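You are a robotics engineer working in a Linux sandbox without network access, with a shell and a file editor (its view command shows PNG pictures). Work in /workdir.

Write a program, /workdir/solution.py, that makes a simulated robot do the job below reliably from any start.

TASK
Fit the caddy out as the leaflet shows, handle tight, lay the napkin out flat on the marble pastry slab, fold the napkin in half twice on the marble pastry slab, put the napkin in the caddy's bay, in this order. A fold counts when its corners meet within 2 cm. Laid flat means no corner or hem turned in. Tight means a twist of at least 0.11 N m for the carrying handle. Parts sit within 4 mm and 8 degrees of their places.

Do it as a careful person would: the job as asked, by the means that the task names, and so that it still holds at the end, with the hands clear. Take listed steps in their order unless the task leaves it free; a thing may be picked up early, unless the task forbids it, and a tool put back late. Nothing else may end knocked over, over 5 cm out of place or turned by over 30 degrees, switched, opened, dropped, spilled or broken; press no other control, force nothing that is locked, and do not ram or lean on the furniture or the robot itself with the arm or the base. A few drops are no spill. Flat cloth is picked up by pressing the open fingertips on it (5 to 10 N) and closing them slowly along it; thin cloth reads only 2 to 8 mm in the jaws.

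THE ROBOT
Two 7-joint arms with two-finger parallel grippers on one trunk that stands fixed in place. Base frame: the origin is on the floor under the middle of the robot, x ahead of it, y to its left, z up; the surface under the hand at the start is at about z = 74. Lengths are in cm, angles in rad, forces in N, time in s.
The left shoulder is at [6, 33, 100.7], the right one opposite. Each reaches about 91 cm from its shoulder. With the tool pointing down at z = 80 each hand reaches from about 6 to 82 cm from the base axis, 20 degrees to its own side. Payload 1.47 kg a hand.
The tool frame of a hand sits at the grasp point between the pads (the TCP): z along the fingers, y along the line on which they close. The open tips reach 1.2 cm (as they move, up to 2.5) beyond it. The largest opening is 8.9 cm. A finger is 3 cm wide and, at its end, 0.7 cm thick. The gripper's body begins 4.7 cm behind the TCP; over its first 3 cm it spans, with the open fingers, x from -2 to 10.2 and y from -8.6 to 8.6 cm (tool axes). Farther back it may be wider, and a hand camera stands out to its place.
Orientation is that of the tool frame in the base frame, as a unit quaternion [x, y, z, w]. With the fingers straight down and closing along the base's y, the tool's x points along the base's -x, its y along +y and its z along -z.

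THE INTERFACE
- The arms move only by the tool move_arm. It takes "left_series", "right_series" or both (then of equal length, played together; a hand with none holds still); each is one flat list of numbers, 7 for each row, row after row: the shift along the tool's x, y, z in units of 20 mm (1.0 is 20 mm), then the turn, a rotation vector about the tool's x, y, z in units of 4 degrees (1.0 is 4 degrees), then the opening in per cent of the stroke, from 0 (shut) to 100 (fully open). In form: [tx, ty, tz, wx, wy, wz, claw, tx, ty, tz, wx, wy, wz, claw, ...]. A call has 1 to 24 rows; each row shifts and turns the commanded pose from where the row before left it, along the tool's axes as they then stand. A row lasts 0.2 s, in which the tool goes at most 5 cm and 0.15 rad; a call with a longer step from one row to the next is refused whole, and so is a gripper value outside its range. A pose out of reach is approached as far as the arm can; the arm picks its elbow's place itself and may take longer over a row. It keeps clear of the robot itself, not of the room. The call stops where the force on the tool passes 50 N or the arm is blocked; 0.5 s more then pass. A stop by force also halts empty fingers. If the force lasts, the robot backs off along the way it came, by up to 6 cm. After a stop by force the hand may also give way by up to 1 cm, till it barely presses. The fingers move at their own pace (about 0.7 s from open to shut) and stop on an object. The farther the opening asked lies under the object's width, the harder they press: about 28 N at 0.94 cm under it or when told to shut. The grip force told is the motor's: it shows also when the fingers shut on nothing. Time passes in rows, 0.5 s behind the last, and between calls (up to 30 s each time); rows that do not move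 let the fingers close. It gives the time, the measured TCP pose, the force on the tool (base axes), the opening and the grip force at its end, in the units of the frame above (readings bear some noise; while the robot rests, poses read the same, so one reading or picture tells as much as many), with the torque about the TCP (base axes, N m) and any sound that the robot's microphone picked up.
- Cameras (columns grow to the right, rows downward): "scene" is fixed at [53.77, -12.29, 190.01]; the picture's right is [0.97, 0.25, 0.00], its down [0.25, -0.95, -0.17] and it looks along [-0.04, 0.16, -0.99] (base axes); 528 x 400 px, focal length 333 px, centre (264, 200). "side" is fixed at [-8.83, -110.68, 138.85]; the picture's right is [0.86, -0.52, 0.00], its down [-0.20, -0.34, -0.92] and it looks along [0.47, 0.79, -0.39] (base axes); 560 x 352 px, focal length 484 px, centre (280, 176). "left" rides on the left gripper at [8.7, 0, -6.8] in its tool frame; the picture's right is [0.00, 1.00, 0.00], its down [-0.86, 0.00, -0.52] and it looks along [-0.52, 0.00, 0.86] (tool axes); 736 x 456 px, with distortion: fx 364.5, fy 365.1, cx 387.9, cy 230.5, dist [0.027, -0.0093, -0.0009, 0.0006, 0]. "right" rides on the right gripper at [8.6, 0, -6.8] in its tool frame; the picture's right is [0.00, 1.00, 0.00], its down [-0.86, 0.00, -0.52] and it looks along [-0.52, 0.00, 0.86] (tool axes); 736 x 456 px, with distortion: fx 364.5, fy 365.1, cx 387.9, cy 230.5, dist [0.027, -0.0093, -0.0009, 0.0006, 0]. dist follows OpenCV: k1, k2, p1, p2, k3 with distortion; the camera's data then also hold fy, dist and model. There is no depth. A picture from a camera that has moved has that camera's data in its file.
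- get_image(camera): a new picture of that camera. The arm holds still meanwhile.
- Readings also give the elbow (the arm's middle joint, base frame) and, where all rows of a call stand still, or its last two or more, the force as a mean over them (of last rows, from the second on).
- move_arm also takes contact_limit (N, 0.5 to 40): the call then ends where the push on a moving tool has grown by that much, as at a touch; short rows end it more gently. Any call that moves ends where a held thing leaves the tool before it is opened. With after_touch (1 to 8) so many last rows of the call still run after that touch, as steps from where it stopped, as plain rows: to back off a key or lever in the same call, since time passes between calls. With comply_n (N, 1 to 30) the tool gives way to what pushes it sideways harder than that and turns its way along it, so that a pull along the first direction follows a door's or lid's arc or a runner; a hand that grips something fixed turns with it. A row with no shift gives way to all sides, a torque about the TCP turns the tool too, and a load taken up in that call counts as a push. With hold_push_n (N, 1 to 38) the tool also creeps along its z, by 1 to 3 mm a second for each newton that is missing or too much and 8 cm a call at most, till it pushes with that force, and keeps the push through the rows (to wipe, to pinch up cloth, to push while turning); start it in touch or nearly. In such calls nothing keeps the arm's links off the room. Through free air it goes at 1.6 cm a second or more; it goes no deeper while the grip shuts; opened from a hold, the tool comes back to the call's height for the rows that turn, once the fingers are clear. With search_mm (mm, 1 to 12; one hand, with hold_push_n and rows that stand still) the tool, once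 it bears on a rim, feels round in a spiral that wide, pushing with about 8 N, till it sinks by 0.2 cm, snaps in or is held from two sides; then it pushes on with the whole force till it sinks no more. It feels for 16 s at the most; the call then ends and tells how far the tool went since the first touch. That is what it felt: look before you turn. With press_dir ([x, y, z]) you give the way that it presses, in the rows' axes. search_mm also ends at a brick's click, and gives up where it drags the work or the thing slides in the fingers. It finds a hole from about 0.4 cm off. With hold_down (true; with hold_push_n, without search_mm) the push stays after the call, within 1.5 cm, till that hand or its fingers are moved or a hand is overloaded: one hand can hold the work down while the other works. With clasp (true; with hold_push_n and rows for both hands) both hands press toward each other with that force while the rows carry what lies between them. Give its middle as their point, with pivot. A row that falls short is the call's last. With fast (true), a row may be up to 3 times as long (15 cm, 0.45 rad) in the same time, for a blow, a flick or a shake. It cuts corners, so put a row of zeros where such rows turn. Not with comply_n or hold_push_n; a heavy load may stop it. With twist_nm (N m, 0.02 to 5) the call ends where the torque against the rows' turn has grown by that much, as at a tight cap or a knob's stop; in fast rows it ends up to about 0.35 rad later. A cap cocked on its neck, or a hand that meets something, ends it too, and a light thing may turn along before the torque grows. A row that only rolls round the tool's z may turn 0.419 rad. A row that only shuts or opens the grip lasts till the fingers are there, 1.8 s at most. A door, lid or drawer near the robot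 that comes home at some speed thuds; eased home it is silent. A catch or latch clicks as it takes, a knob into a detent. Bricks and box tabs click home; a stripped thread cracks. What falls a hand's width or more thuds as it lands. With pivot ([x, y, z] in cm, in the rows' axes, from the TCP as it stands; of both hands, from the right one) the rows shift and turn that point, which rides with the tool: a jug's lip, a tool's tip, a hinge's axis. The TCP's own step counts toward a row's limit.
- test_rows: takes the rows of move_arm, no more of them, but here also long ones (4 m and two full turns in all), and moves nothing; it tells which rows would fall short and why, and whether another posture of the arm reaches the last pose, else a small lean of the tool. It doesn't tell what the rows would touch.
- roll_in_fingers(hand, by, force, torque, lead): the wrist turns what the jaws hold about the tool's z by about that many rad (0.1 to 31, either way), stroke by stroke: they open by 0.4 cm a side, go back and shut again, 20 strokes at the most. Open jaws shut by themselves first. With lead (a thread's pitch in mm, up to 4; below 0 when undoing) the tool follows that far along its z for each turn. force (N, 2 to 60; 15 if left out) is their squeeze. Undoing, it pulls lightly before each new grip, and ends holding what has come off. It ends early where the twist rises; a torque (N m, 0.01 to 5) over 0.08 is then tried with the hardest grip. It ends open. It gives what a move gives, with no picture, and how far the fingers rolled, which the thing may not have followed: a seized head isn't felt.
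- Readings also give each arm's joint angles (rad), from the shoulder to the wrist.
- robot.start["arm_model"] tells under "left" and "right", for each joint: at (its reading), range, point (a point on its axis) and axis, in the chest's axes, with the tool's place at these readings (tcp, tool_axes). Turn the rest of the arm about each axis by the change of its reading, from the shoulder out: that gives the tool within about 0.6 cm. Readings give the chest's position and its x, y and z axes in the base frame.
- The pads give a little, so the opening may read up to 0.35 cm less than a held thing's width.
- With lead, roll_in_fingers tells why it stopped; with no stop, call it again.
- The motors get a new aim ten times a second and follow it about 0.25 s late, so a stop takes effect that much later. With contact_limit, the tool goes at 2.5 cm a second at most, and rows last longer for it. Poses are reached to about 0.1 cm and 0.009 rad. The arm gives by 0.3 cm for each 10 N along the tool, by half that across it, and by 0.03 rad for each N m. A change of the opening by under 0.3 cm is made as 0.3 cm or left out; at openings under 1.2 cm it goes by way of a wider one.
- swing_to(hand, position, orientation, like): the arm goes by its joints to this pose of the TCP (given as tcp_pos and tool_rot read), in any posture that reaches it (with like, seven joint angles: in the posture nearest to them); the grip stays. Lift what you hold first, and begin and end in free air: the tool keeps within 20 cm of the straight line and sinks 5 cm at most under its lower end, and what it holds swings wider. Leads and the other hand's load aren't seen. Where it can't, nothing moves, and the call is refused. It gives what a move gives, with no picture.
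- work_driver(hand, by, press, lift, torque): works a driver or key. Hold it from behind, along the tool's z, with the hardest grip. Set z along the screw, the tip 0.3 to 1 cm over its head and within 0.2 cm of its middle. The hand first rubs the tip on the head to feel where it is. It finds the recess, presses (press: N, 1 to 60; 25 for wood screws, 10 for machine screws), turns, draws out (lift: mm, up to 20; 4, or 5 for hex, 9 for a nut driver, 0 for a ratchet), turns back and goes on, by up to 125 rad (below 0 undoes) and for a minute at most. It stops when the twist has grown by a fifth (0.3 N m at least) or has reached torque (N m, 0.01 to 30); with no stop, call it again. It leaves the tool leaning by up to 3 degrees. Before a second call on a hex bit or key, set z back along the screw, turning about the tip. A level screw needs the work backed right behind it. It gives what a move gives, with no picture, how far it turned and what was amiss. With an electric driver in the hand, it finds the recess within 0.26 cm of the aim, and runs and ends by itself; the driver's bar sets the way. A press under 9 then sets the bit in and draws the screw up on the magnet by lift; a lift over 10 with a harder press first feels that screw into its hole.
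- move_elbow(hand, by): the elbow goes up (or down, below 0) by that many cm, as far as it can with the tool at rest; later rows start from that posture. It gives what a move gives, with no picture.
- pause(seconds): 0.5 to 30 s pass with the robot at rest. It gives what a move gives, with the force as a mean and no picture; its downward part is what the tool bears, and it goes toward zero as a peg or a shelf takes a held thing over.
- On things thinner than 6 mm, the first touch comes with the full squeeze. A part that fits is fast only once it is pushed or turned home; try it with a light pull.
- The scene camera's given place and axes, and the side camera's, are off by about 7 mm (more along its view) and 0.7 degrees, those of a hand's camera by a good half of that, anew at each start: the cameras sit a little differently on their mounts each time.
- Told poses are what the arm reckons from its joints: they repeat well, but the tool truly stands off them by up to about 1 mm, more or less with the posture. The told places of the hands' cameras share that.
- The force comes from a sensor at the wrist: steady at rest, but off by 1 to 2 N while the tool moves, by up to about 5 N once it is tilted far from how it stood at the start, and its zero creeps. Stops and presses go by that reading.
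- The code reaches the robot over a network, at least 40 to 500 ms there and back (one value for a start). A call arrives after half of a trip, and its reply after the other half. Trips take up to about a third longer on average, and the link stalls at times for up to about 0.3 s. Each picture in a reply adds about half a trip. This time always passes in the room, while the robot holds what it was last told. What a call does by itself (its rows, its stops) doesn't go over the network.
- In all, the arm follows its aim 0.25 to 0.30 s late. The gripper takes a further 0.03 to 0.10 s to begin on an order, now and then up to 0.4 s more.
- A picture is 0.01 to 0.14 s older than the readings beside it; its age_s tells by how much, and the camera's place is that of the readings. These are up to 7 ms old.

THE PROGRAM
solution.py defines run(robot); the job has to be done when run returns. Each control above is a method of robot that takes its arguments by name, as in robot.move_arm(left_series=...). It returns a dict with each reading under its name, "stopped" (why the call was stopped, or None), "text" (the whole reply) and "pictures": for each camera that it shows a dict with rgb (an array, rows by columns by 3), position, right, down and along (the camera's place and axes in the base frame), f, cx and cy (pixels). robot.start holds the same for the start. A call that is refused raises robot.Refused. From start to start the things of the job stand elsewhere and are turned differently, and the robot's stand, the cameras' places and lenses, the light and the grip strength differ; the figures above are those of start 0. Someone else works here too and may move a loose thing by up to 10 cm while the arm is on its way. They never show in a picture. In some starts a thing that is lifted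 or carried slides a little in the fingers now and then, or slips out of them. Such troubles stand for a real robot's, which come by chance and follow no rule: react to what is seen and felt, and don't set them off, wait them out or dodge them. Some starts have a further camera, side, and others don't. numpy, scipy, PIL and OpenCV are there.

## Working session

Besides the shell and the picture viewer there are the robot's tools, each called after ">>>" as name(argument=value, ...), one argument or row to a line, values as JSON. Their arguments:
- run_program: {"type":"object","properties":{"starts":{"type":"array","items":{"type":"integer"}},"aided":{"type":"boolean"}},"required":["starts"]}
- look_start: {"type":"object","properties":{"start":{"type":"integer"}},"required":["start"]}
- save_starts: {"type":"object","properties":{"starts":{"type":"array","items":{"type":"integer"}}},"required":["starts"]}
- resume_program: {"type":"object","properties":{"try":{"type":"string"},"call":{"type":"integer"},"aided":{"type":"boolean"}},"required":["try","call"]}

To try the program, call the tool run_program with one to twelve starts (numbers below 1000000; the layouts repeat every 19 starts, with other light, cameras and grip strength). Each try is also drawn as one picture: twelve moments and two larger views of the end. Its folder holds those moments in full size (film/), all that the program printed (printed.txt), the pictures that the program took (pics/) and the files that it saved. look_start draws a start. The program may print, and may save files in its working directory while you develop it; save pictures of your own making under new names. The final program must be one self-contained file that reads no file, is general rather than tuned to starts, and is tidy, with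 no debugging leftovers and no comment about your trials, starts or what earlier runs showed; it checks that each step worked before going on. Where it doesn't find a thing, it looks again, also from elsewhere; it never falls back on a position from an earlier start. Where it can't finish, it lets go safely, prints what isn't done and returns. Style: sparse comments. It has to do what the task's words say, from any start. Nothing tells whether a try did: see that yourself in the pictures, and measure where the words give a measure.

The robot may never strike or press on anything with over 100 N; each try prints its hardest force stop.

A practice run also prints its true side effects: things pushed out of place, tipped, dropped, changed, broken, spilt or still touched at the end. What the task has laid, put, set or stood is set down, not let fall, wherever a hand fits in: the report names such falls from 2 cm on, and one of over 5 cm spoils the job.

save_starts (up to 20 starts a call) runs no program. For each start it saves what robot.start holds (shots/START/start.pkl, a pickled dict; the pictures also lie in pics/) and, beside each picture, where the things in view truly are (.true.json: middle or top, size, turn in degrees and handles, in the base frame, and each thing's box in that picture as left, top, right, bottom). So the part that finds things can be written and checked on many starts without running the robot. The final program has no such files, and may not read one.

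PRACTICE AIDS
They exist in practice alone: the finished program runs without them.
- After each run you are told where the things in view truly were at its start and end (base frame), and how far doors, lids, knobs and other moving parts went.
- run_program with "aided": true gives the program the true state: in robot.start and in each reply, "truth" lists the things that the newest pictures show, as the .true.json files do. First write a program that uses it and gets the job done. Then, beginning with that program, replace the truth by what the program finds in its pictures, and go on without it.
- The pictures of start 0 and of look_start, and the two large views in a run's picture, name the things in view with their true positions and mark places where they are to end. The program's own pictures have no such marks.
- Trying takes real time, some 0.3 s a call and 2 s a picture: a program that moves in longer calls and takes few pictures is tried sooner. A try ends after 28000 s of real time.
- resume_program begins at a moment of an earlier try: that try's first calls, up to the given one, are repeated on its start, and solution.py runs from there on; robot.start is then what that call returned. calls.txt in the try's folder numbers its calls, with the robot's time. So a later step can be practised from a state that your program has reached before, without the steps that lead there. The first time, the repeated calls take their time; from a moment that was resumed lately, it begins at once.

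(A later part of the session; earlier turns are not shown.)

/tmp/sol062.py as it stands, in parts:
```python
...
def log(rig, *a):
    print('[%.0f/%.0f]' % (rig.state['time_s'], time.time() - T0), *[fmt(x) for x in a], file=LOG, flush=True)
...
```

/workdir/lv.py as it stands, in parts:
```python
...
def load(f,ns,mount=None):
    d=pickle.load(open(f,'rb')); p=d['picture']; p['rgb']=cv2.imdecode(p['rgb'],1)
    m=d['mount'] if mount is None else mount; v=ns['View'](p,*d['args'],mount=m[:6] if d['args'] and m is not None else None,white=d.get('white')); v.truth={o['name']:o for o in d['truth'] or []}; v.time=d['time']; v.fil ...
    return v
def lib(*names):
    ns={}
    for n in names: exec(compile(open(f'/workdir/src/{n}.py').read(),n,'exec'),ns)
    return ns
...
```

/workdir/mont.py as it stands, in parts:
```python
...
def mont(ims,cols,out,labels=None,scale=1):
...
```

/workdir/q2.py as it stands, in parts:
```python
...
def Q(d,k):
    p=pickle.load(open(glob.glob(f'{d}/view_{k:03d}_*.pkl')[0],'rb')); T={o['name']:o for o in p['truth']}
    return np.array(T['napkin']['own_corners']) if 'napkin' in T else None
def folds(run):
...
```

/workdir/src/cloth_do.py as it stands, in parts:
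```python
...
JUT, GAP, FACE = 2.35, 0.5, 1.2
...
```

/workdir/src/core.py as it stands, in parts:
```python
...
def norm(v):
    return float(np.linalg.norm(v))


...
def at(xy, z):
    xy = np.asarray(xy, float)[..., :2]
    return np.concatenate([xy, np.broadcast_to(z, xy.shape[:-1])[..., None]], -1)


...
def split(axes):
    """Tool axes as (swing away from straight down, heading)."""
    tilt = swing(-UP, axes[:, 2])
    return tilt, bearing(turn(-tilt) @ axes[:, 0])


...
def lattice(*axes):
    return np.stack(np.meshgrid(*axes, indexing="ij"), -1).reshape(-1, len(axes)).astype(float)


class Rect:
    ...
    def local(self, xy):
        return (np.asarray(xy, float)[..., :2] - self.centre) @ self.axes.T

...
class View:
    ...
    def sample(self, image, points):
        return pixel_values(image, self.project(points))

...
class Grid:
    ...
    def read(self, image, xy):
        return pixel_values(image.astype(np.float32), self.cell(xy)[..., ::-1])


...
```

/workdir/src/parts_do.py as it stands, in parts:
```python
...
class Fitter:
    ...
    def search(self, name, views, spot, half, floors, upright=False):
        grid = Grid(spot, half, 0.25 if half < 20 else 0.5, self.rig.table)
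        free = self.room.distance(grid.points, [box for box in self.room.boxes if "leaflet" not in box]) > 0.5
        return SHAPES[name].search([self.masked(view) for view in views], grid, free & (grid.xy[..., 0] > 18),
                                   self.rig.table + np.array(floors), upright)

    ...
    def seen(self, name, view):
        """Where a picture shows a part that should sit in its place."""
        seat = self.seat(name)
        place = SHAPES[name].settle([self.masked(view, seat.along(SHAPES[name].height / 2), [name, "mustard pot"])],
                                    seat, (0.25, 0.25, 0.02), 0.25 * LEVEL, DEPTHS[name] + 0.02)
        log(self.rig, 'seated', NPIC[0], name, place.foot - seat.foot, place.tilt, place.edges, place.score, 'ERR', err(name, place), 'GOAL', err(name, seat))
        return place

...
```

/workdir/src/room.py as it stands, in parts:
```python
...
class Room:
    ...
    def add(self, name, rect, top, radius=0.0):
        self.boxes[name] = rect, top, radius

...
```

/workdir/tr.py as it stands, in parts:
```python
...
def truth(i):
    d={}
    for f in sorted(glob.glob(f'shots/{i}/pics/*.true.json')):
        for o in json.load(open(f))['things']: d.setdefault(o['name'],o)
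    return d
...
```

View /tmp/a.png

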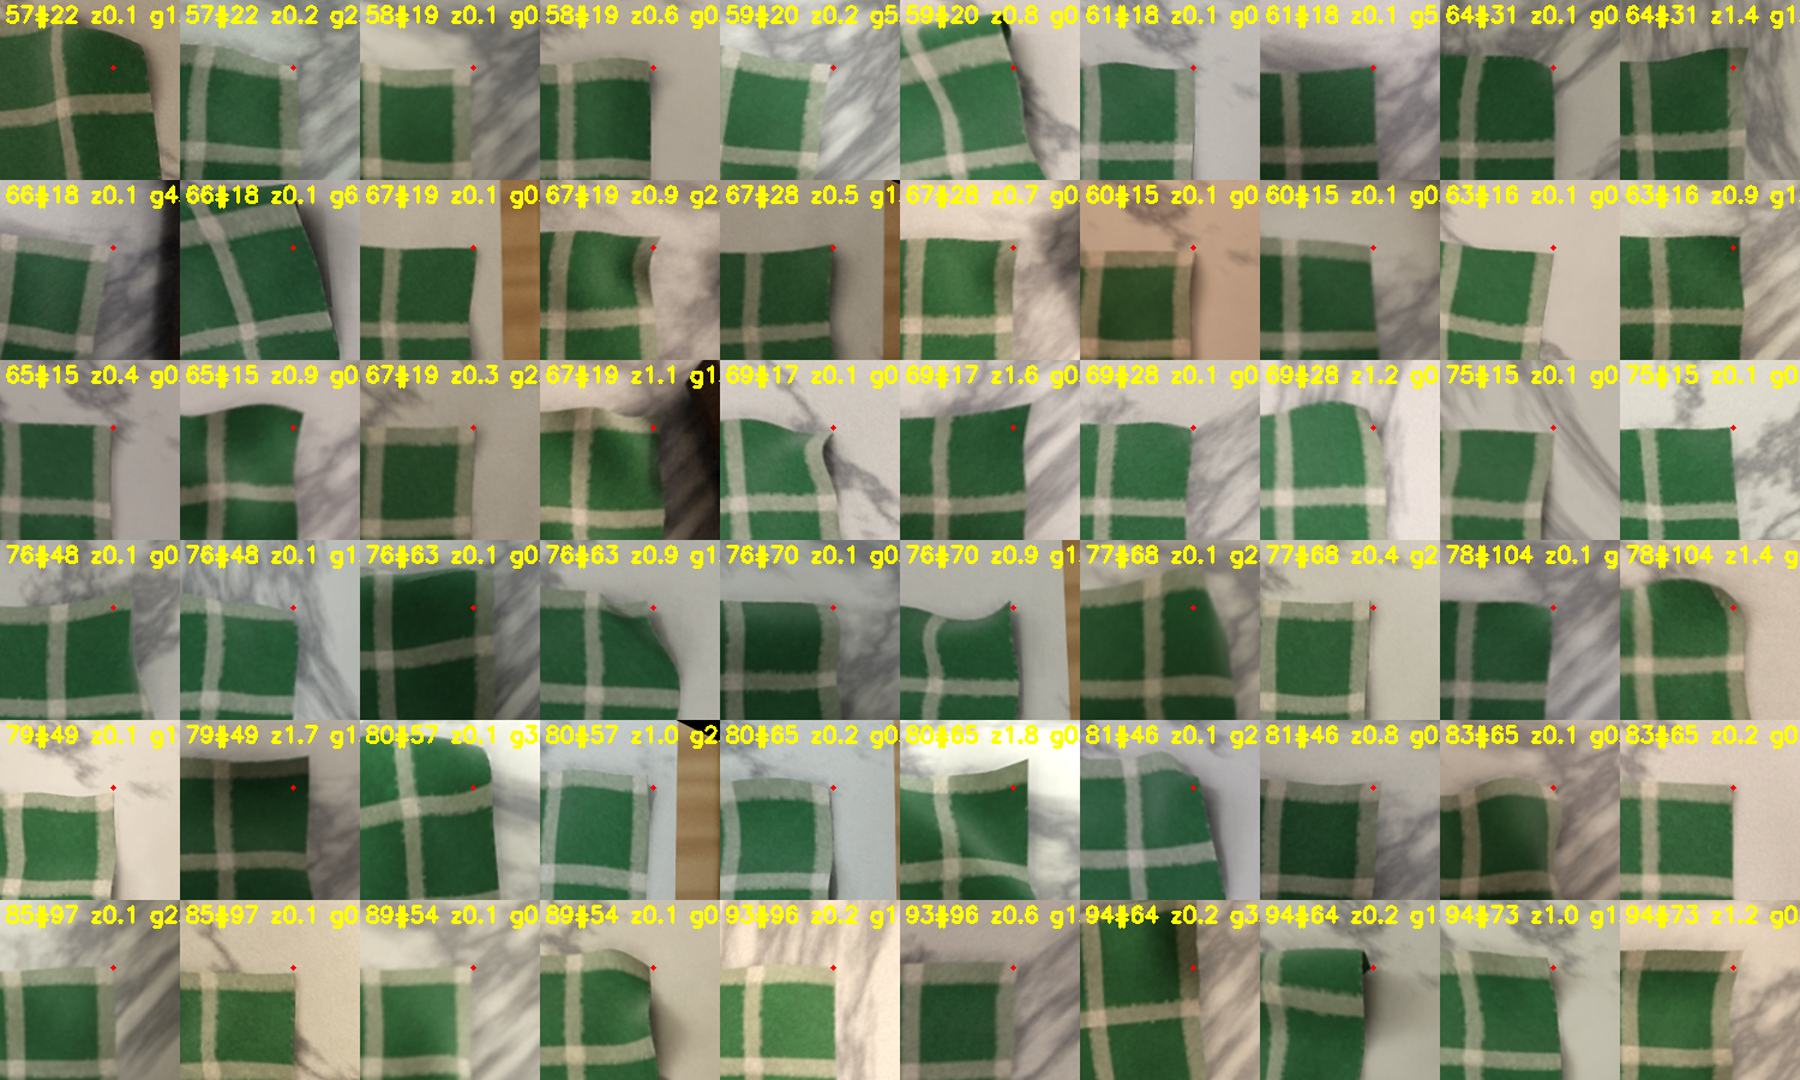

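```bash
cd /workdir && cat > q4.py <<'E'
"""crops of the open corners at each GAP line: q4.py stage runs"""
import sys
from q2 import *
ns=lib('core','survey','cloth_see'); globals().update(ns)
ims=[];lab=[]; stage=sys.argv[1]
for run in sys.argv[2:]:
  for d in sorted(glob.glob(f'runs/{run}_start*'),key=lambda d:int(d.split('start')[1])):
    last=None; seen=set()
    for l in open(d+'/log.txt'):
        if '] LAY' in l and l.split()[2] in('half','fold','stow','hem'): last=l.split()[2]; first=None
        if '] GAP' in l and l.split()[3]==stage and last in('half','fold'):
            k=int(l.split()[2]); first=first or k
            if k!=first or k in seen: continue
            seen.add(k); v=load(glob.glob(f'{d}/view_{k:03d}_*.pkl')[0],ns); q=np.array(v.truth['napkin']['own_corners']); ce=np.array(v.truth['napkin']['centre'])[:2]
            if stage=='1':
                j=1+np.argmin(np.linalg.norm(q[1:]-q[0],axis=1)); groups=[[0,j],[i for i in (1,2,3) if i!=j]]
            else: groups=[[0,1,2,3]]
            for g in groups:
                c=q[g,:2].mean(0); s=np.sign(c-ce); N=170 if stage=='1' else 280
                pts=at(c+lattice(np.linspace(3,-5,N),np.linspace(-5,3,N))*s,74.2).reshape(N,N,3)
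                im=v.sample(v.rgb,pts)[:,:,::-1].copy()
                for p in q[g]:
                    u=(p[:2]-c)*s; cv2.circle(im,(int((u[1]+5)/8*N),int((3-u[0])/8*N)),2,(0,0,255) if p[2]<q[g,2].max() else (255,0,0),-1)
                gap=max(norm(a-b) for a,b in itertools.combinations(q[g],2))
                ims.append(im); lab.append(f"{d.split('start')[1]}#{k} g{gap:.1f} z{q[g,2].max()-74:.1f}")
mont(ims,10 if stage=='1' else 6,'/tmp/a.png',lab,1.0)
E
python3 q4.py 1 062 063; cp /tmp/a.png /tmp/b.png; python3 q4.py 2 062 063
```

```text
(no output)
```

View /tmp/b.png

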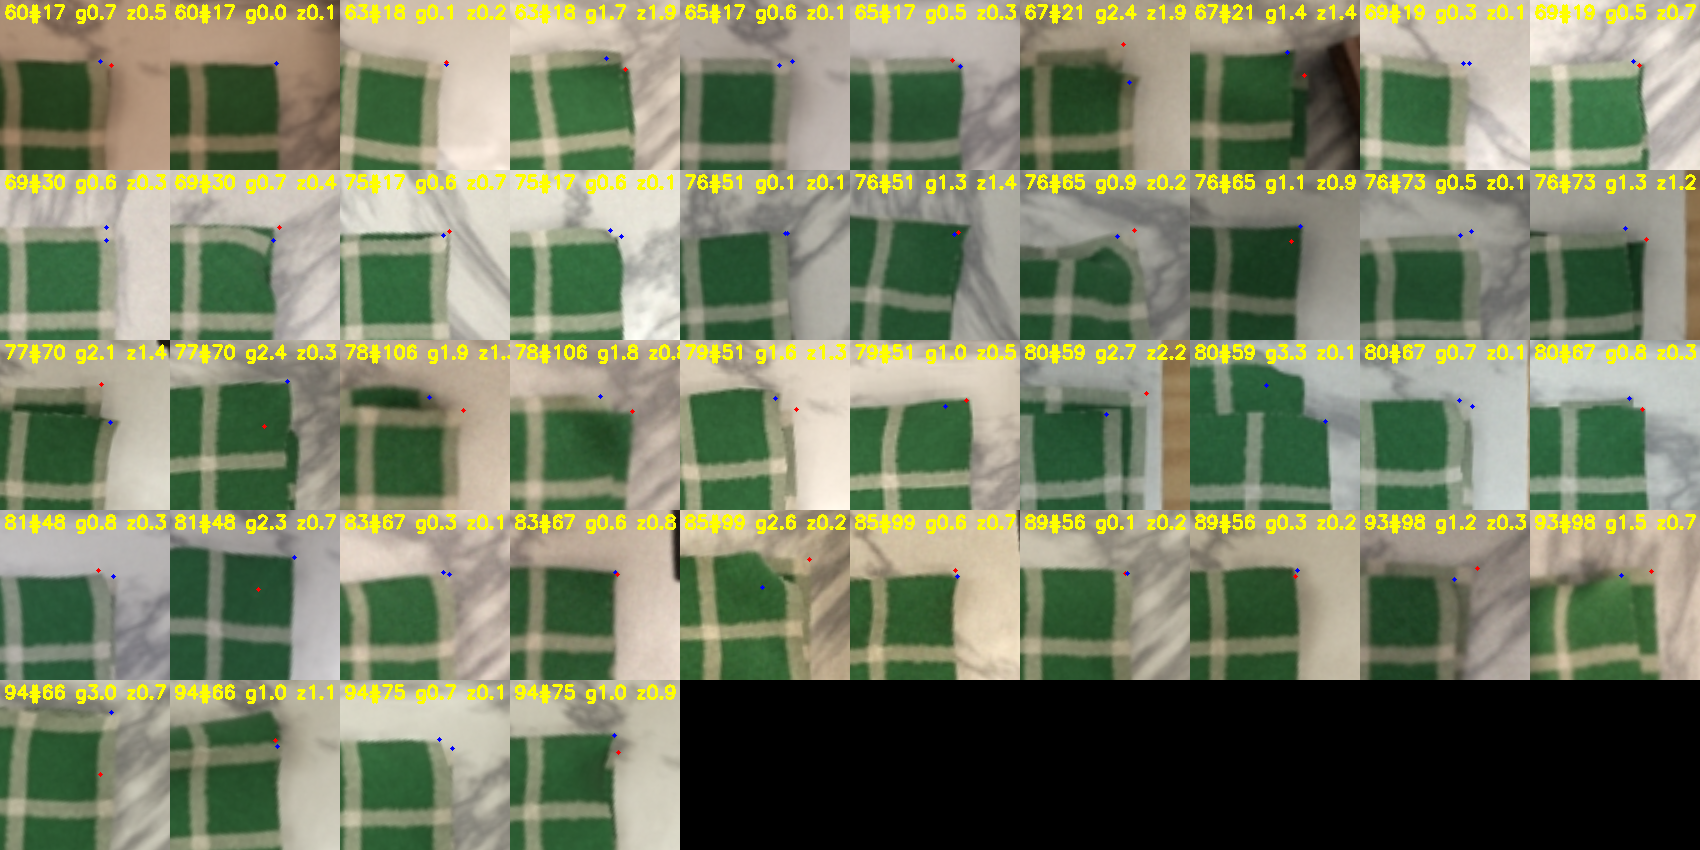

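View /tmp/a.png

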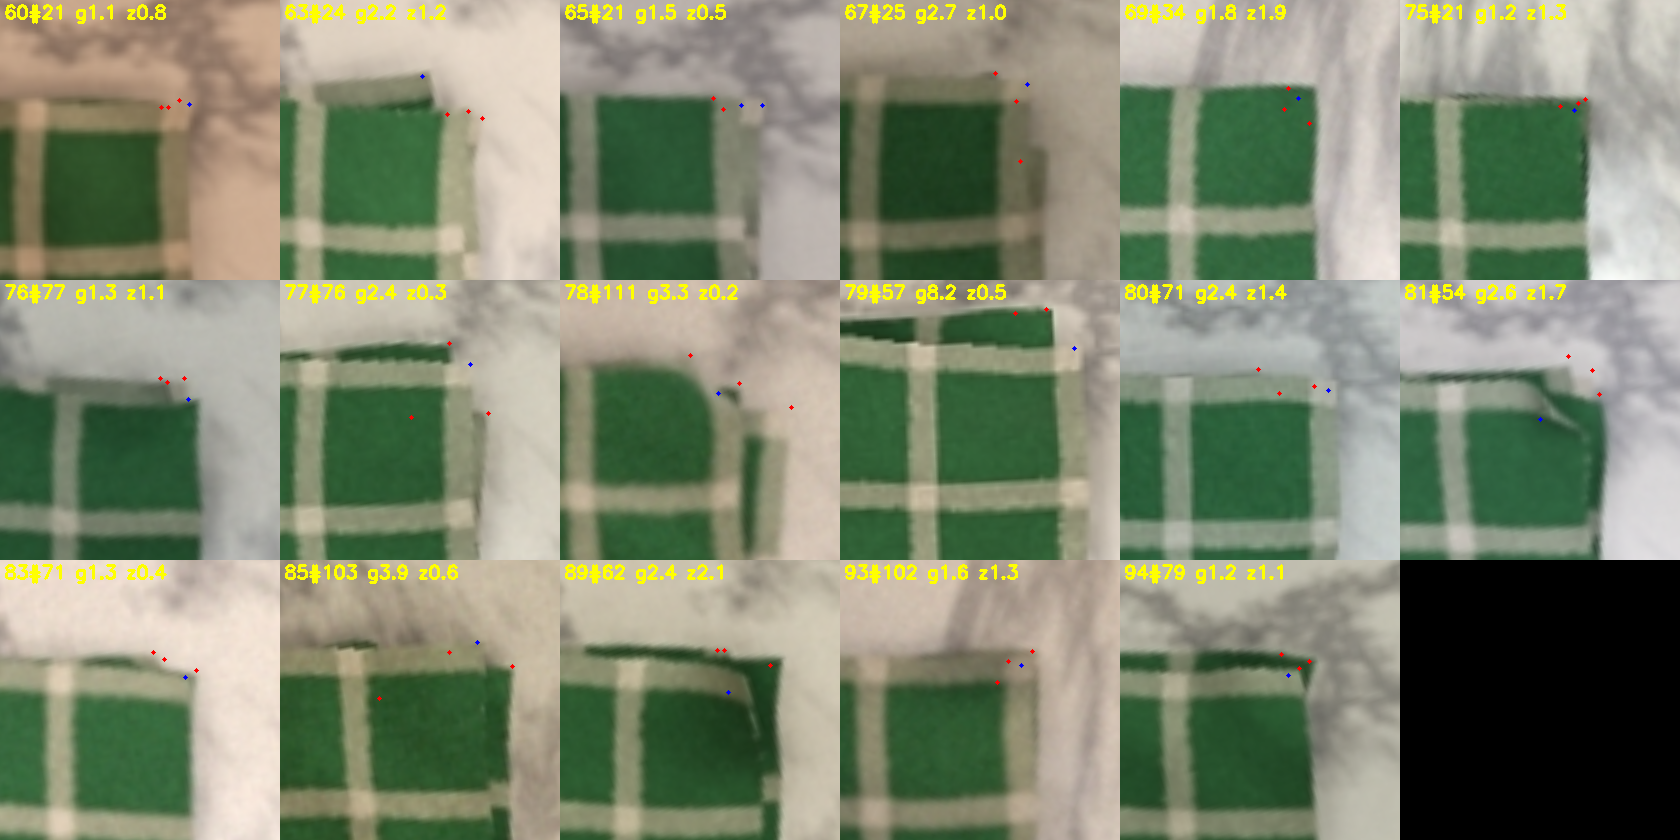

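```bash
cd /workdir && grep -A22 'LAY half' runs/063_start79/log.txt | cut -c1-260 | tail -24; grep -A12 'LAY fold' runs/063_start79/log.txt | cut -c1-300; for s in 76 77 78 79 80 81 83 85 89 93 94; do echo $s $(grep -A5 'LAY fold' runs/063_start$s/log.txt | grep -E 'widths|side' | cut -d']' -f2,3 | cut -c1-30| tr '\n' ' ') $(grep -B3 'LAY fold' runs/063_start$s/log.txt | grep jut | cut -d']' -f2); done; for s in 76 79 83; do grep -o 'cpu [0-9.]*' runs/063_start$s/log.txt | awk '{s+=$2} END {print s, NR}'; done
```

```text
[650/1529] LAY half [37.79, -27.93] 179 28.04 sense 1 ['right', 'left'] to [-10.85, 0.0] 180 lean [0.02, 0.02] [0.0, 0.0] best [2, 'half'] tag [3.4, 4.0, True, 0.02] q1 [0.1, 0.2] cpu 0.12 tests [1]
[666/1552] widths [0.19, 0.16]
[667/1557] widths [0.19, 0.16]
[679/1604] SEAM [[2.07, -15.47], [0.01, 17.77]] 0.4
[679/1604] HEM 49 [40.17, -29.54] 179.99 [[0.9, -14.7, 1.7], [0.9, 17.7, 0.1], [-12.5, -15.9, 11.9], [-12.5, 15.8, 13.3]]
[682/1613] widths [0.19, 0.16]
[686/1629] RELEASED 50 half 1 3.4 [[-0.5, -15.4, 0.8], [0.9, 17.1, 0.1], [-0.4, -16.3, 0.5], [0.9, 16.1, 1.0]]
[686/1630] LAY stroke [46.92, -29.64] -176 28.04 sense 1 ['right', 'left'] to [-7.51, -0.09] -176 lean [0.03, 0.02] [0.03, 0.02] best [0, 'stroke'] tag [7.8, 8.1, True, -0.02] q1 [0.8, -0.3] cpu 0.05 tests [1]
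[706/1680] LOOK 51 open 0.49 top 76.6 gaps [1.0, 1.6, 31.5, 32.5, 32.5, 33.5] z [0.1, 1.3, 0.4, 0.5] local [[-0.4, -16.8], [-0.9, -15.7], [0.5, 16.7], [0.8, 15.7]] area 0.5 size [16.05, 33.37] edges [15.57, 33.97, 16.5, 32.93] dents [0.3, 0.7, 0.6, 0.1] cut 0 
[706/1680] STAGE 1 0 0.97
[706/1680] GAP 51 1 1.64 2.0 m 0.9200000166893005 doubt 0.0 seen [[-0.5, 0.3], [-0.1, 0.3], [1.2, -0.8]] q [[-0.2, 0.4, 1.3], [0.4, -0.7, 0.1]]
[706/1680] GAP 51 1 1.05 0.62 m 0.9100000262260437 doubt 0.0 seen [[-0.4, -0.2], [-0.1, 0.0], [-0.5, 0.4]] q [[-0.1, 1.1, 0.5], [-0.4, 0.1, 0.4]]
[706/1681] LAY stroke [43.23, -42.14] -136 0.0 sense 1 ['right'] to [-11.19, -12.6] -136 lean [0.02] [0.02] best [0, 'stroke'] tag [6.0, 5.8, True, -0.02] q1 [0.1, 0.1] cpu 0.01 tests [1]
[724/1720] LOOK 53 open 0.5 top 76.6 gaps [1.0, 1.5, 31.9, 32.9, 32.9, 33.9] z [0.1, 1.1, 0.4, 0.5] local [[-0.4, -17.0], [-1.0, -15.9], [0.6, 16.9], [0.8, 15.9]] area 0.5 size [16.18, 33.37] edges [16.07, 33.61, 16.39, 33.04] dents [0.2, 0.7, 0.6, 0.1] cut 0 
[724/1720] STAGE 1 1 0.61
[724/1720] GAP 53 1 1.54 1.87 m 0.9300000071525574 doubt 0.0 seen [[-0.3, -0.0], [0.2, 0.2], [1.5, -0.6]] q [[0.0, 0.1, 1.1], [0.7, -0.9, 0.1]]
[724/1720] GAP 53 1 1.05 0.83 m 0.8899999856948853 doubt 0.0 seen [[-0.4, -0.2], [-0.0, -0.1], [-0.6, 0.4]] q [[-0.2, 1.1, 0.5], [-0.5, 0.1, 0.4]]
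[724/1720] jut -7.43 -0.01
[724/1721] LAY slide [46.75, -40.56] 0 0.0 sense 1 ['right'] to [-7.71, -20.8] 0 lean [0.01] [0.01] best [0, 'slide'] tag [2.0, 4.0, False, 0] q1 [0.1, -0.0] cpu 0.01 tests [1, 1]
[747/1767] LOOK 55 open 0.5 top 75.6 gaps [1.0, 1.6, 32.2, 32.6, 33.2, 33.6] z [-1.9, -0.5, 0.4, 0.5] local [[-0.4, -16.6], [-0.9, -16.2], [0.5, 16.9], [0.8, 15.9]] area 0.5 size [16.24, 32.75] edges [16.43, 33.98, 16.22, 31.57] dents [0.2, 0.4, 0.3, 0.1] cut 
[747/1767] STAGE 1 2 -1.07
[747/1767] jut 2.05 0.01
[747/1768] LAY fold [46.97, -54.49] -90 0.0 sense -1 ['right'] to [-7.67, 4.15] 90 lean [1.2] [0.6] best [0, 'fold'] tag [1.55, 5.5, -0.36, 1.2] q1 [0.1, 0.0] cpu 0.01 tests [1]
[747/1768] LAY fold [46.97, -54.49] -90 0.0 sense -1 ['right'] to [-7.67, 4.15] 90 lean [1.2] [0.6] best [0, 'fold'] tag [1.55, 5.5, -0.36, 1.2] q1 [0.1, 0.0] cpu 0.01 tests [1]
[755/1782] side True -0.1 [0.3, -0.8, -0.1]
[758/1792] widths [0.26]
[760/1802] widths [0.19]
[765/1830] widths [0.19]
[769/1845] RELEASED 56 fold -1 1.55 [[-0.4, 8.3, 0.3], [1.3, 7.3, 0.5], [0.5, 8.4, 0.2], [-3.0, 1.1, 0.2]]
[776/1856] UNWIND right [1.9, 0.7, -2.6, 2.0, 0.5, 1.6, -0.4]
[781/1862]  unwound right [-0.3, -0.6, -0.0, 2.0, -0.0, 1.4, 0.0]
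[782/1863] LOOK 57 open 0.27 top 75.8 gaps [0.9, 1.4, 2.0, 7.6, 7.7, 8.2] z [0.5, 0.2, 0.2, 0.3] local [[-1.7, -1.0], [2.6, 5.2], [-0.9, -2.1], [-0.0, -2.0]] area 0.25 size [16.6, 16.38] edges [16.76, 16.22, 16.64, 16.59] dents [0.2, 0.1, 0.8, 0.1] cut 0 hems [[16, 1.5], [17, 2.0], [16, 1.5], [17, 2
[782/1863] STAGE 2 0 0.54
[782/1864] GAP 57 2 8.19 1.16 m 0.9100000262260437 doubt 0.0 seen [[0.0, 0.9], [0.8, 0.1], [0.5, -0.2], [0.6, 0.2]] q [[0.2, 1.0, 0.5], [1.9, 0.0, 0.3], [1.0, -0.1, 0.2], [4.7, 7.3, 0.2]]
[782/1864] jut -15.1 0.04
[782/1865] LAY slide [46.97, -32.79] 2 0.0 sense 1 ['right'] to [-7.19, -20.7] 0 lean [0.01] [0.01] best [0, 'slide'] tag [2.0, 4.0, False, 0] q1 [0.1, -0.3] cpu 0.02 tests [1, 1]
76 side True 0.02 [-1.1, -1.0, 0 widths [0.24] widths [0.21] widths [0.21] jut 2.14 -0.0
77 side True 0.03 [-0.7, -4.2, - widths [0.25] widths [0.2] widths [0.2] jut 1.97 -0.01
78 side True -0.03 [-0.6, 0.5, 0 widths [0.21] widths [0.21] widths [0.21] jut 2.13 -0.02
79 side True -0.1 [0.3, -0.8, -0 widths [0.26] widths [0.19] widths [0.19] jut 2.05 0.01
80 side True -0.07 [1.0, -1.2, 0 widths [0.29] widths [0.24] widths [0.24] jut 2.08 0.0
81 side True 0.11 [-0.4, -0.8, 0 widths [0.23] widths [0.23] widths [0.23] jut 2.18 -0.0
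83 side True 0.06 [0.4, -1.1, 0. widths [0.24] widths [0.21] widths [0.21] jut 2.02 -0.02
85 side True -0.04 [-1.2, 2.2, - widths [1.27] widths [1.27] widths [1.25] jut 2.19 -0.01
89 side True 0.16 [-0.4, -1.1, 0 widths [1.31] widths [1.28] widths [0.19] jut 2.33 -0.01
93 side True 0.06 [-0.2, -1.1, - widths [0.24] widths [0.24] widths [0.24] jut 2.23 -0.01
94 side True 0.04 [-0.3, -2.3, 0 widths [0.24] widths [0.19] widths [0.19] jut 2.18 -0.0
27.16 36
11.54 19
22.67 14
```

```bash
cd /workdir && python3 - <<'E'
import re,glob,collections
R=collections.defaultdict(list)
for d in glob.glob('runs/063_start*'):
    ev=[]
    for l in open(d+'/log.txt'):
        m=re.match(r'\[(\d+)/(\d+)\] (.*)',l)
        if m and m[3].split()[0] in('LOOK','LAY'): ev.append((int(m[1]),int(m[2]),m[3].split()[0] if m[3].startswith('LOOK') else m[3].split()[1]))
    for a,b in zip(ev,ev[1:]): R[a[2]+'>'+('LOOK' if b[2]=='LOOK' else 'lay')].append((b[0]-a[0],b[1]-a[1]))
    print(d,ev[0],ev[-1])
import numpy as np
for k,v in sorted(R.items()): print(k,len(v),np.mean(v,0).round(0),np.sum(v,0))
E
cat runs/063_start83/calls.txt | tail -75 | cut -c1-110
```

```text
runs/063_start93 (721, 1250, 'LOOK') (1231, 2651, 'LOOK')
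runs/063_start78 (644, 1150, 'LOOK') (1466, 3453, 'LOOK')
runs/063_start81 (403, 765, 'LOOK') (860, 2115, 'LOOK')
runs/063_start79 (366, 700, 'LOOK') (911, 2269, 'LOOK')
runs/063_start77 (384, 711, 'LOOK') (1034, 2490, 'LOOK')
runs/063_start85 (1045, 1895, 'LOOK') (1767, 4143, 'LOOK')
runs/063_start89 (397, 717, 'LOOK') (852, 2067, 'LOOK')
runs/063_start76 (384, 746, 'LOOK') (1451, 3994, 'LOOK')
runs/063_start83 (523, 932, 'LOOK') (955, 2214, 'LOOK')
runs/063_start94 (507, 894, 'LOOK') (1281, 3107, 'LOOK')
runs/063_start91 (322, 505, 'LOOK') (1484, 4813, 'LOOK')
runs/063_start80 (407, 724, 'LOOK') (1148, 2763, 'LOOK')
LOOK>lay 214 [ 0. 10.] [  93 2152]
chord>LOOK 12 [ 56. 180.] [ 668 2158]
fold>LOOK 11 [28. 96.] [ 306 1051]
half>LOOK 1 [32. 86.] [32 86]
half>lay 15 [ 37. 111.] [ 555 1663]
hem>LOOK 1 [35. 98.] [35 98]
hem>lay 30 [31. 94.] [ 940 2829]
part>LOOK 12 [ 45. 110.] [ 536 1324]
slide>LOOK 36 [20. 53.] [ 715 1919]
stow>LOOK 22 [ 37. 146.] [ 821 3212]
stroke>LOOK 72 [23. 48.] [1663 3486]
stroke>lay 21 [14. 33.] [297 699]
tip>LOOK 20 [ 48. 121.] [ 951 2411]
turn>LOOK 27 [27. 74.] [ 725 2002]
428 826.3 s move_arm
429 826.4 s get_image
430 829.3 s move_arm
431 830.4 s pause
432 830.5 s get_image
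433 830.9 s test_rows
434 831.1 s test_rows
435 834.7 s move_arm
436 836.5 s move_arm
437 837.9 s move_arm
438 841.1 s move_arm
439 844.2 s move_arm
440 845.2 s move_arm
441 849.7 s move_arm
442 850.8 s pause
443 850.9 s get_image
444 851.2 s test_rows
445 855.5 s move_arm
446 856.9 s move_arm
447 859.2 s move_arm
448 862.1 s move_arm
449 865.0 s move_arm
450 868.4 s move_arm
451 870.0 s pause
452 873.8 s move_arm
453 874.7 s move_arm
454 876.1 s move_arm
455 877.4 s move_arm
456 879.8 s move_arm
457 881.0 s pause
458 881.0 s get_image
459 881.5 s test_rows
460 881.6 s test_rows
461 881.8 s test_rows
462 885.8 s move_arm
463 887.6 s move_arm
464 889.0 s move_arm
465 891.5 s move_arm
466 892.6 s move_arm
467 897.1 s move_arm
468 898.3 s pause
469 898.4 s get_image
470 900.2 s move_arm
471 903.0 s move_arm
472 904.1 s pause
473 904.2 s get_image
474 906.2 s move_arm
475 907.3 s pause
476 907.4 s get_image
477 907.7 s test_rows
478 907.8 s test_rows
479 910.9 s move_arm
480 914.6 s move_arm
481 916.0 s move_arm
482 918.2 s move_arm
483 921.1 s move_arm
484 924.1 s move_arm
485 928.9 s move_arm
486 930.5 s pause
487 934.4 s move_arm
488 935.2 s move_arm
489 936.7 s move_arm
490 937.9 s move_arm
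491 942.4 s move_arm
492 945.0 s move_arm
493 946.1 s pause
494 946.2 s get_image
495 949.1 s move_arm
496 950.3 s move_arm
497 954.1 s swing_to
498 955.4 s move_arm
499 958.9 s move_arm
500 960.0 s pause
501 960.1 s get_image
502 964.4 s move_arm
```

```bash
cd /workdir && cat > q5.py <<'E'
import sys
from q2 import *
np.set_printoptions(linewidth=250,suppress=True)
for run in sys.argv[1:]:
    for d,look,dents,kh,ka,flaw,hist,hem in folds(run):
        L=open(d+'/log.txt').read().split('\n'); i=L.index(hem); r=next((m for m in L[i:i+6] if 'RELEASED' in m),None)
        if not r: continue
        kr=int(r.split()[2]); b,c,e=Q(d,kh),Q(d,kr),Q(d,ka)
        if b is None: b=Q(d,kh-1)
        if b is None or c is None or e is None: continue
        m=re.search(r'HEM \d+ (\[.*?\]) (\S+)',hem); seam=Rect(ast.literal_eval(m[1]),math.radians(float(m[2])))
        o=np.argsort(b[:,2]); lo=sorted(o[:2],key=lambda j:seam.local(b[j])[1]); hi=sorted(o[2:],key=lambda j:seam.local(b[j])[1])
        f=lambda q:at(seam.local(q),q[:,2]-74)*np.array([[1,-1,1],[1,1,1]])
        s=lambda a:' '.join('(%4.1f %4.1f %4.1f)'%tuple(x) for x in a)
        print(d[5:].ljust(12),hist[-2:],'hem x',f(b[lo])[:,0].round(1),'moved',(f(c[lo])-f(b[lo]))[:,0].round(1),'rel',s(f(c[hi])-f(c[lo])),np.linalg.norm(c[hi]-c[lo],axis=1).round(1),'-> ',s(f(e[hi])-f(e[lo])),np.linalg.norm(e[hi]-e[lo],axis=1).round(1))
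E
python3 q5.py 061 062 063
```

```text
061_start57  h- hem x [ 0.6 -1.5] moved [ 1.4 -1.4] rel (-2.6 -0.3  1.0) ( 0.7  1.3  0.8) [2.8 1.7] ->  (-2.6 -0.3  1.0) ( 0.7  1.3  0.8) [2.8 1.7]
061_start58  h- hem x [1.6 2. ] moved [0.  0.1] rel (-0.4 -0.8  1.4) (-0.6 -0.1  0.1) [1.7 0.6] ->  ( 0.1 -0.5  0.0) ( 0.4 -0.3  0.2) [0.5 0.5]
061_start59  h+ hem x [ 1.5 -1.1] moved [ 2.1 -0.8] rel (-4.6 -0.6  0.8) (-1.0 -0.1  0.0) [4.7 1. ] ->  (-5.4 -0.4  0.4) (-0.2 -0.7  0.2) [5.4 0.8]
061_start61  h+ hem x [-0.2  2. ] moved [ 1.6 -0.6] rel (-5.2 -0.6  0.1) (-0.7 -0.3  0.1) [5.2 0.8] ->  (-5.2 -0.6  0.1) (-0.7 -0.3  0.1) [5.2 0.8]
061_start64  h+ hem x [1.3 0.6] moved [ 0.1 -0.2] rel (-0.8 -0.3  0.2) (-1.0  0.4 -0.9) [0.9 1.4] ->  (-0.8 -0.3  0.2) (-1.0  0.4 -0.9) [0.9 1.4]
061_start66  h+ hem x [ 0.5 -2. ] moved [3.3 2. ] rel (-4.6 -1.2  0.4) (-5.4 -0.0  0.3) [4.8 5.4] ->  (-3.7 -2.2  0.0) (-6.0  0.3  0.0) [4.3 6. ]
061_start67  h+ hem x [1.4 0.8] moved [-0.1  0.7] rel ( 1.3 -1.1 -0.5) (-0.2 -1.0  1.2) [1.8 1.6] ->  ( 1.7 -1.2 -0.2) ( 0.0 -0.2  0.9) [2.1 0.9]
061_start67  h+ hem x [-0.1  0.2] moved [0.  0.5] rel (-0.2 -0.8  0.2) (-0.4 -1.1  0.8) [0.8 1.4] ->  (-0.2 -0.8  0.2) (-0.4 -1.1  0.8) [0.8 1.4]
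062_start60  h+ hem x [1.8 1.5] moved [0.1 0. ] rel (-0.8  0.2  0.0) (-0.7 -0.4  0.7) [0.8 1.1] ->  ( 0.0  0.0  0.0) ( 0.2 -0.5  0.4) [0.  0.7]
062_start63  h- hem x [0.5 0. ] moved [0.1 0.2] rel ( 0.2 -1.0  1.3) (-0.5 -0.4  0.9) [1.7 1.1] ->  ( 0.5 -0.9  1.3) (-0.1 -0.0  0.1) [1.7 0.1]
062_start65  h+ hem x [1.1 1.6] moved [0. 0.] rel (-0.4 -0.2  0.0) (-1.1  0.7 -0.1) [0.4 1.3] ->  ( 0.3 -0.4 -0.1) ( 0.2  0.6  0.0) [0.5 0.6]
062_start67  h- hem x [0.5 2.7] moved [0.2 0. ] rel (-0.0 -0.6  1.1) (-1.9  0.2  1.4) [1.3 2.4] ->  ( 1.1 -0.8  0.5) (-1.8  0.3  1.6) [1.4 2.4]
062_start69  h+ hem x [1.8 1.8] moved [0.9 0.2] rel (-0.6 -0.7  0.0) (-1.1  0.6  0.5) [0.9 1.3] ->  ( 0.2 -0.3  0.3) ( 0.0  0.3  0.0) [0.5 0.3]
062_start69  h- hem x [1.3 1.1] moved [0.  0.7] rel (-1.1 -0.6  0.3) (-0.4  0.3  0.0) [1.3 0.5] ->  (-0.6 -0.3  0.3) ( 0.6 -0.0  0.0) [0.7 0.6]
062_start75  h+ hem x [1.9 2. ] moved [-0.1  0.2] rel ( 0.1 -1.0  0.0) (-0.7 -0.4  1.3) [1.  1.5] ->  ( 0.3 -0.5  0.0) (-0.2 -0.3  0.5) [0.6 0.6]
063_start76  h+ hem x [ 1.4 -0.5] moved [0.5 0. ] rel (-1.8  0.2  0.1) (-0.7 -0.8  2.1) [1.8 2.4] ->  (-0.0  0.1  0.0) (-0.1 -0.2  1.3) [0.1 1.3]
063_start76  h+ hem x [-0.7  0.9] moved [0.1 0.2] rel (-0.4  0.3  1.7) (-0.5  1.3  1.9) [1.8 2.4] ->  (-0.3 -0.8  0.1) ( 0.7  0.4  0.8) [0.9 1.1]
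063_start76  h- hem x [ 1.3 -0.1] moved [0.2 0.1] rel (-0.7  0.6  0.0) (-1.1 -2.5  2.1) [0.9 3.4] ->  ( 0.2  0.5  0.0) ( 0.5 -1.0  0.6) [0.5 1.3]
063_start77  h- hem x [1.7 3. ] moved [-0.1 -0. ] rel ( 1.0  1.5  1.2) (-1.9  0.3  1.3) [2.2 2.3] ->  ( 2.1  1.1  0.3) (-1.8  0.4  1.0) [2.4 2.1]
063_start78  h- hem x [1.2 2. ] moved [-0.1  0. ] rel (-0.6 -2.6  2.4) (-0.3  1.7 -0.9) [3.6 1.9] ->  ( 0.7 -1.5  0.7) (-0.6  1.6 -0.8) [1.8 1.9]
063_start79  h- hem x [0.9 0.9] moved [0.6 0. ] rel ( 0.2  0.9 -0.3) ( 0.1 -1.0  0.9) [1.  1.3] ->  ( 0.3  1.0 -0.1) ( 0.5 -1.0  1.2) [1.  1.6]
063_start80  h+ hem x [0.8 1.4] moved [0.1 0.6] rel (-1.0  1.6  0.5) (-1.3 -2.1  1.6) [2.  2.9] ->  (-1.7  2.8  0.0) (-1.0 -1.9  1.6) [3.3 2.7]
063_start80  h+ hem x [1.3 0.9] moved [0.4 0. ] rel (-1.1  0.7 -0.6) (-1.2 -0.6  0.1) [1.4 1.3] ->  (-0.5  0.6 -0.1) ( 0.3 -0.6  0.0) [0.8 0.7]
063_start81  h+ hem x [ 1.5 -0.2] moved [0.2 0. ] rel (-0.9 -0.6 -0.1) ( 0.5  1.1  2.5) [1.1 2.8] ->  ( 0.3 -0.7 -0.1) ( 1.5  1.7  0.6) [0.8 2.3]
063_start83  h+ hem x [1.3 1.3] moved [0.2 0. ] rel (-1.7  0.1  0.1) (-0.7 -0.1  0.9) [1.7 1.1] ->  ( 0.1 -0.3  0.0) ( 0.1 -0.1  0.6) [0.3 0.6]
063_start85  h- hem x [1.1 2.1] moved [0.  0.1] rel (-1.4 -1.7  0.1) (-1.0  0.2  1.2) [2.2 1.6] ->  (-1.3 -2.2  0.1) (-0.3  0.1  0.5) [2.6 0.6]
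063_start89  h+ hem x [1.5 1.2] moved [0.  0.2] rel (-1.4 -0.1  0.1) (-0.9  0.4  0.4) [1.4 1.1] ->  ( 0.0  0.1  0.1) ( 0.3  0.1  0.1) [0.1 0.3]
063_start93  h+ hem x [1.5 2.6] moved [0.1 0. ] rel (-1.7 -1.5 -0.2) (-1.7 -1.4  2.0) [2.3 3. ] ->  (-0.5 -1.1  0.2) (-0.2 -1.4  0.5) [1.2 1.5]
063_start94  h- hem x [-2.7  1.3] moved [ 0.  -0.2] rel ( 1.8  0.1  1.6) (-0.3  0.0  1.4) [2.4 1.4] ->  ( 2.9  0.5  0.4) (-0.3  0.1  1.0) [3. 1.]
063_start94  h- hem x [1.4 1.5] moved [0.6 0.2] rel (-1.1 -0.4  0.0) (-0.2  0.2  1.4) [1.2 1.4] ->  ( 0.4 -0.6  0.0) ( 0.8 -0.2  0.6) [0.7 1. ]
```

```bash
cd /workdir && cat > q6.py <<'E'
import sys
from q2 import *
np.set_printoptions(linewidth=250,suppress=True)
for run in sys.argv[1:]:
    for d,look,dents,kh,ka,flaw,hist,hem in folds(run):
        L=open(d+'/log.txt').read().split('\n'); i=L.index(hem); r=next((m for m in L[i:i+6] if 'RELEASED' in m),None)
        if not r: continue
        kr=int(r.split()[2]); b,c,e=Q(d,kh),Q(d,kr),Q(d,ka)
        if b is None: b=Q(d,kh-1)
        if b is None or c is None or e is None: continue
        m=re.search(r'HEM \d+ (\[.*?\]) (\S+)',hem); seam=Rect(ast.literal_eval(m[1]),math.radians(float(m[2])))
        o=np.argsort(b[:,2]); lo=sorted(o[:2],key=lambda j:seam.local(b[j])[1]); hi=sorted(o[2:],key=lambda j:seam.local(b[j])[1])
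        S=re.search(r'SEAM (\[\[.*?\]\])',L[i-1]); S=np.array(ast.literal_eval(S[1])) if S else np.zeros((2,2))
        y=lambda q:seam.local(q)[:,1].mean()
        v=load(glob.glob(f'{d}/view_{kr:03d}_*.pkl')[0],ns)
        print(d[5:].ljust(12),hist[-2:],'seen',S[:,0].round(1),S[:,1].round(1),'true',seam.local(b[lo])[:,0].round(1),seam.local(b[lo])[:,1].round(1),'z',(b[lo,2]-74).round(1),'| y seen %.1f bottom %.1f > %.1f > %.1f  top %.1f > %.1f > %.1f'%(S[:,1].mean(),y(b[lo]),y(c[lo]),y(e[lo]),y(b[hi]),y(c[hi]),y(e[hi])))
E
python3 q6.py 061 062 063
```

```text
061_start57  h- seen [0. 0.] [0. 0.] true [ 0.6 -1.5] [-16.7  14.7] z [0.2 0.1] | y seen 0.0 bottom -1.0 > -1.5 > -1.5  top 0.2 > -0.7 > -0.7
061_start58  h- seen [0. 0.] [0. 0.] true [1.6 2. ] [-17.1  16.1] z [0.1 0.6] | y seen 0.0 bottom -0.5 > -0.5 > -0.6  top 0.6 > -0.2 > -0.5
061_start59  h+ seen [0. 0.] [0. 0.] true [ 1.5 -1.1] [-18.5  14.2] z [0.2 0.8] | y seen 0.0 bottom -2.1 > -2.4 > -2.5  top 0.3 > -2.2 > -2.7
061_start61  h+ seen [0. 0.] [0. 0.] true [-0.2  2. ] [-18.2  14.5] z [0.1 0.1] | y seen 0.0 bottom -1.9 > -2.1 > -2.1  top 0.1 > -1.9 > -1.9
061_start64  h+ seen [0. 0.] [0. 0.] true [1.3 0.6] [-16.6  16. ] z [0.1 1.4] | y seen 0.0 bottom -0.3 > -0.4 > -0.4  top 0.3 > -0.0 > -0.0
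061_start66  h+ seen [0. 0.] [0. 0.] true [ 0.5 -2. ] [-19.1  12.8] z [0.1 0.1] | y seen 0.0 bottom -3.2 > -3.1 > -3.7  top 1.2 > -2.5 > -2.5
061_start67  h+ seen [0. 0.] [0. 0.] true [1.4 0.8] [-15.4  17.7] z [0.9 0.1] | y seen 0.0 bottom 1.2 > 1.3 > 1.2  top -1.4 > 1.3 > 1.7
061_start67  h+ seen [0. 0.] [0. 0.] true [-0.1  0.2] [-16.6  16.7] z [0.7 0.5] | y seen 0.0 bottom 0.1 > 0.2 > 0.2  top 0.0 > 0.0 > 0.0
062_start60  h+ seen [1.9 1.2] [-16.1  16.8] true [1.8 1.5] [-16.2  16.9] z [0.1 0.1] | y seen 0.3 bottom 0.3 > 0.3 > 0.3  top -0.1 > 0.0 > 0.0
062_start63  h- seen [ 1.  -0.1] [-15.6  17.5] true [0.5 0. ] [-15.   17.7] z [0.9 0.1] | y seen 1.0 bottom 1.3 > 1.3 > 1.3  top 0.8 > 1.6 > 1.7
062_start65  h+ seen [1.7 1.8] [-17.   15.8] true [1.1 1.6] [-16.8  16.1] z [0.9 0.4] | y seen -0.6 bottom -0.4 > -0.3 > -0.4  top 0.3 > 0.1 > 0.1
062_start67  h- seen [1.5 2.5] [-18.1  15. ] true [0.5 2.7] [-17.9  14.9] z [1.1 0.3] | y seen -1.6 bottom -1.5 > -1.5 > -1.7  top -0.1 > -1.1 > -1.1
062_start69  h+ seen [2.6 2. ] [-16.8  15.1] true [1.8 1.8] [-16.2  15.8] z [1.6 0.1] | y seen -0.8 bottom -0.2 > -0.3 > -0.4  top 1.0 > 0.3 > -0.1
062_start69  h- seen [1.3 2.3] [-17.5  15.8] true [1.3 1.1] [-17.6  15.6] z [0.1 1.2] | y seen -0.8 bottom -1.0 > -0.9 > -0.8  top -0.1 > -0.5 > -0.7
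062_start75  h+ seen [1.8 1.9] [-16.   16.9] true [1.9 2. ] [-16.2  16.8] z [0.1 0.1] | y seen 0.4 bottom 0.3 > 0.3 > 0.3  top 1.2 > 0.6 > 0.4
063_start76  h+ seen [ 1.9 -0.1] [-14.3  17.4] true [ 1.4 -0.5] [-13.8  17. ] z [0.1 0.1] | y seen 1.6 bottom 1.6 > 0.8 > 0.7  top -0.4 > 0.3 > 0.5
063_start76  h+ seen [0.7 0.9] [-17.1  15.9] true [-0.7  0.9] [-16.1  15.2] z [0.1 0.9] | y seen -0.6 bottom -0.5 > -0.5 > 0.1  top 0.3 > -0.0 > 0.7
063_start76  h- seen [ 1.4 -0.4] [-14.4  18.4] true [ 1.3 -0.1] [-14.3  18.3] z [0.1 0.9] | y seen 2.0 bottom 2.0 > 2.0 > 2.1  top -0.9 > 0.5 > 1.4
063_start77  h- seen [3.  2.9] [-16.1  16.1] true [1.7 3. ] [-15.2  16.2] z [0.1 0.4] | y seen -0.0 bottom 0.5 > 0.5 > 0.3  top -0.0 > -0.1 > -0.1
063_start78  h- seen [1.4 3.2] [-18.3  14.5] true [1.2 2. ] [-18.2  14.1] z [0.1 1.4] | y seen -1.9 bottom -2.1 > -2.0 > -2.1  top 1.2 > 0.1 > -0.5
063_start79  h- seen [2.1 0. ] [-15.5  17.8] true [0.9 0.9] [-14.7  17.7] z [1.7 0.1] | y seen 1.1 bottom 1.5 > 1.4 > 1.4  top -0.1 > 0.5 > 0.4
063_start80  h+ seen [1.8 1.5] [-13.7  19.2] true [0.8 1.4] [-12.9  19.3] z [0.1 1. ] | y seen 2.8 bottom 3.2 > 3.2 > 3.8  top -0.7 > 1.4 > 1.5
063_start80  h+ seen [1.9 1. ] [-15.1  17.5] true [1.3 0.9] [-14.5  17.6] z [1.8 0.2] | y seen 1.2 bottom 1.5 > 1.2 > 1.1  top 0.3 > 0.6 > 0.5
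063_start81  h+ seen [1.4 1. ] [-16.8  15.6] true [ 1.5 -0.2] [-16.6  15.3] z [0.8 0.1] | y seen -0.6 bottom -0.6 > -0.7 > -0.9  top -0.4 > 0.1 > 0.3
063_start83  h+ seen [1.6 1.2] [-15.8  16.8] true [1.3 1.3] [-15.5  16.7] z [0.1 0.2] | y seen 0.5 bottom 0.6 > 0.5 > 0.4  top 0.1 > 0.4 > 0.5
063_start85  h- seen [0.6 1.8] [-17.1  15.8] true [1.1 2.1] [-17.2  15.6] z [0.1 0.1] | y seen -0.6 bottom -0.8 > -0.8 > -0.7  top 0.2 > 0.2 > 0.4
063_start89  h+ seen [1.1 1.8] [-16.3  15.9] true [1.5 1.2] [-16.6  16.1] z [0.1 0.1] | y seen -0.2 bottom -0.3 > -0.2 > -0.2  top 0.2 > 0.0 > -0.2
063_start93  h+ seen [1.3 2.6] [-18.5  14.9] true [1.5 2.6] [-18.5  14.8] z [0.6 0.2] | y seen -1.8 bottom -1.9 > -1.9 > -2.1  top -0.0 > -1.8 > -2.2
063_start94  h- seen [0.6 2.3] [-16.8  16.6] true [-2.7  1.3] [-16.3  16.5] z [0.2 0.2] | y seen -0.1 bottom 0.1 > 0.1 > 0.1  top -0.4 > 0.1 > -0.1
063_start94  h- seen [2.3 2.3] [-17.1  15.8] true [1.4 1.5] [-17.1  15.8] z [1.2 1. ] | y seen -0.6 bottom -0.7 > -0.6 > -0.6  top -0.0 > -0.3 > -0.4
```

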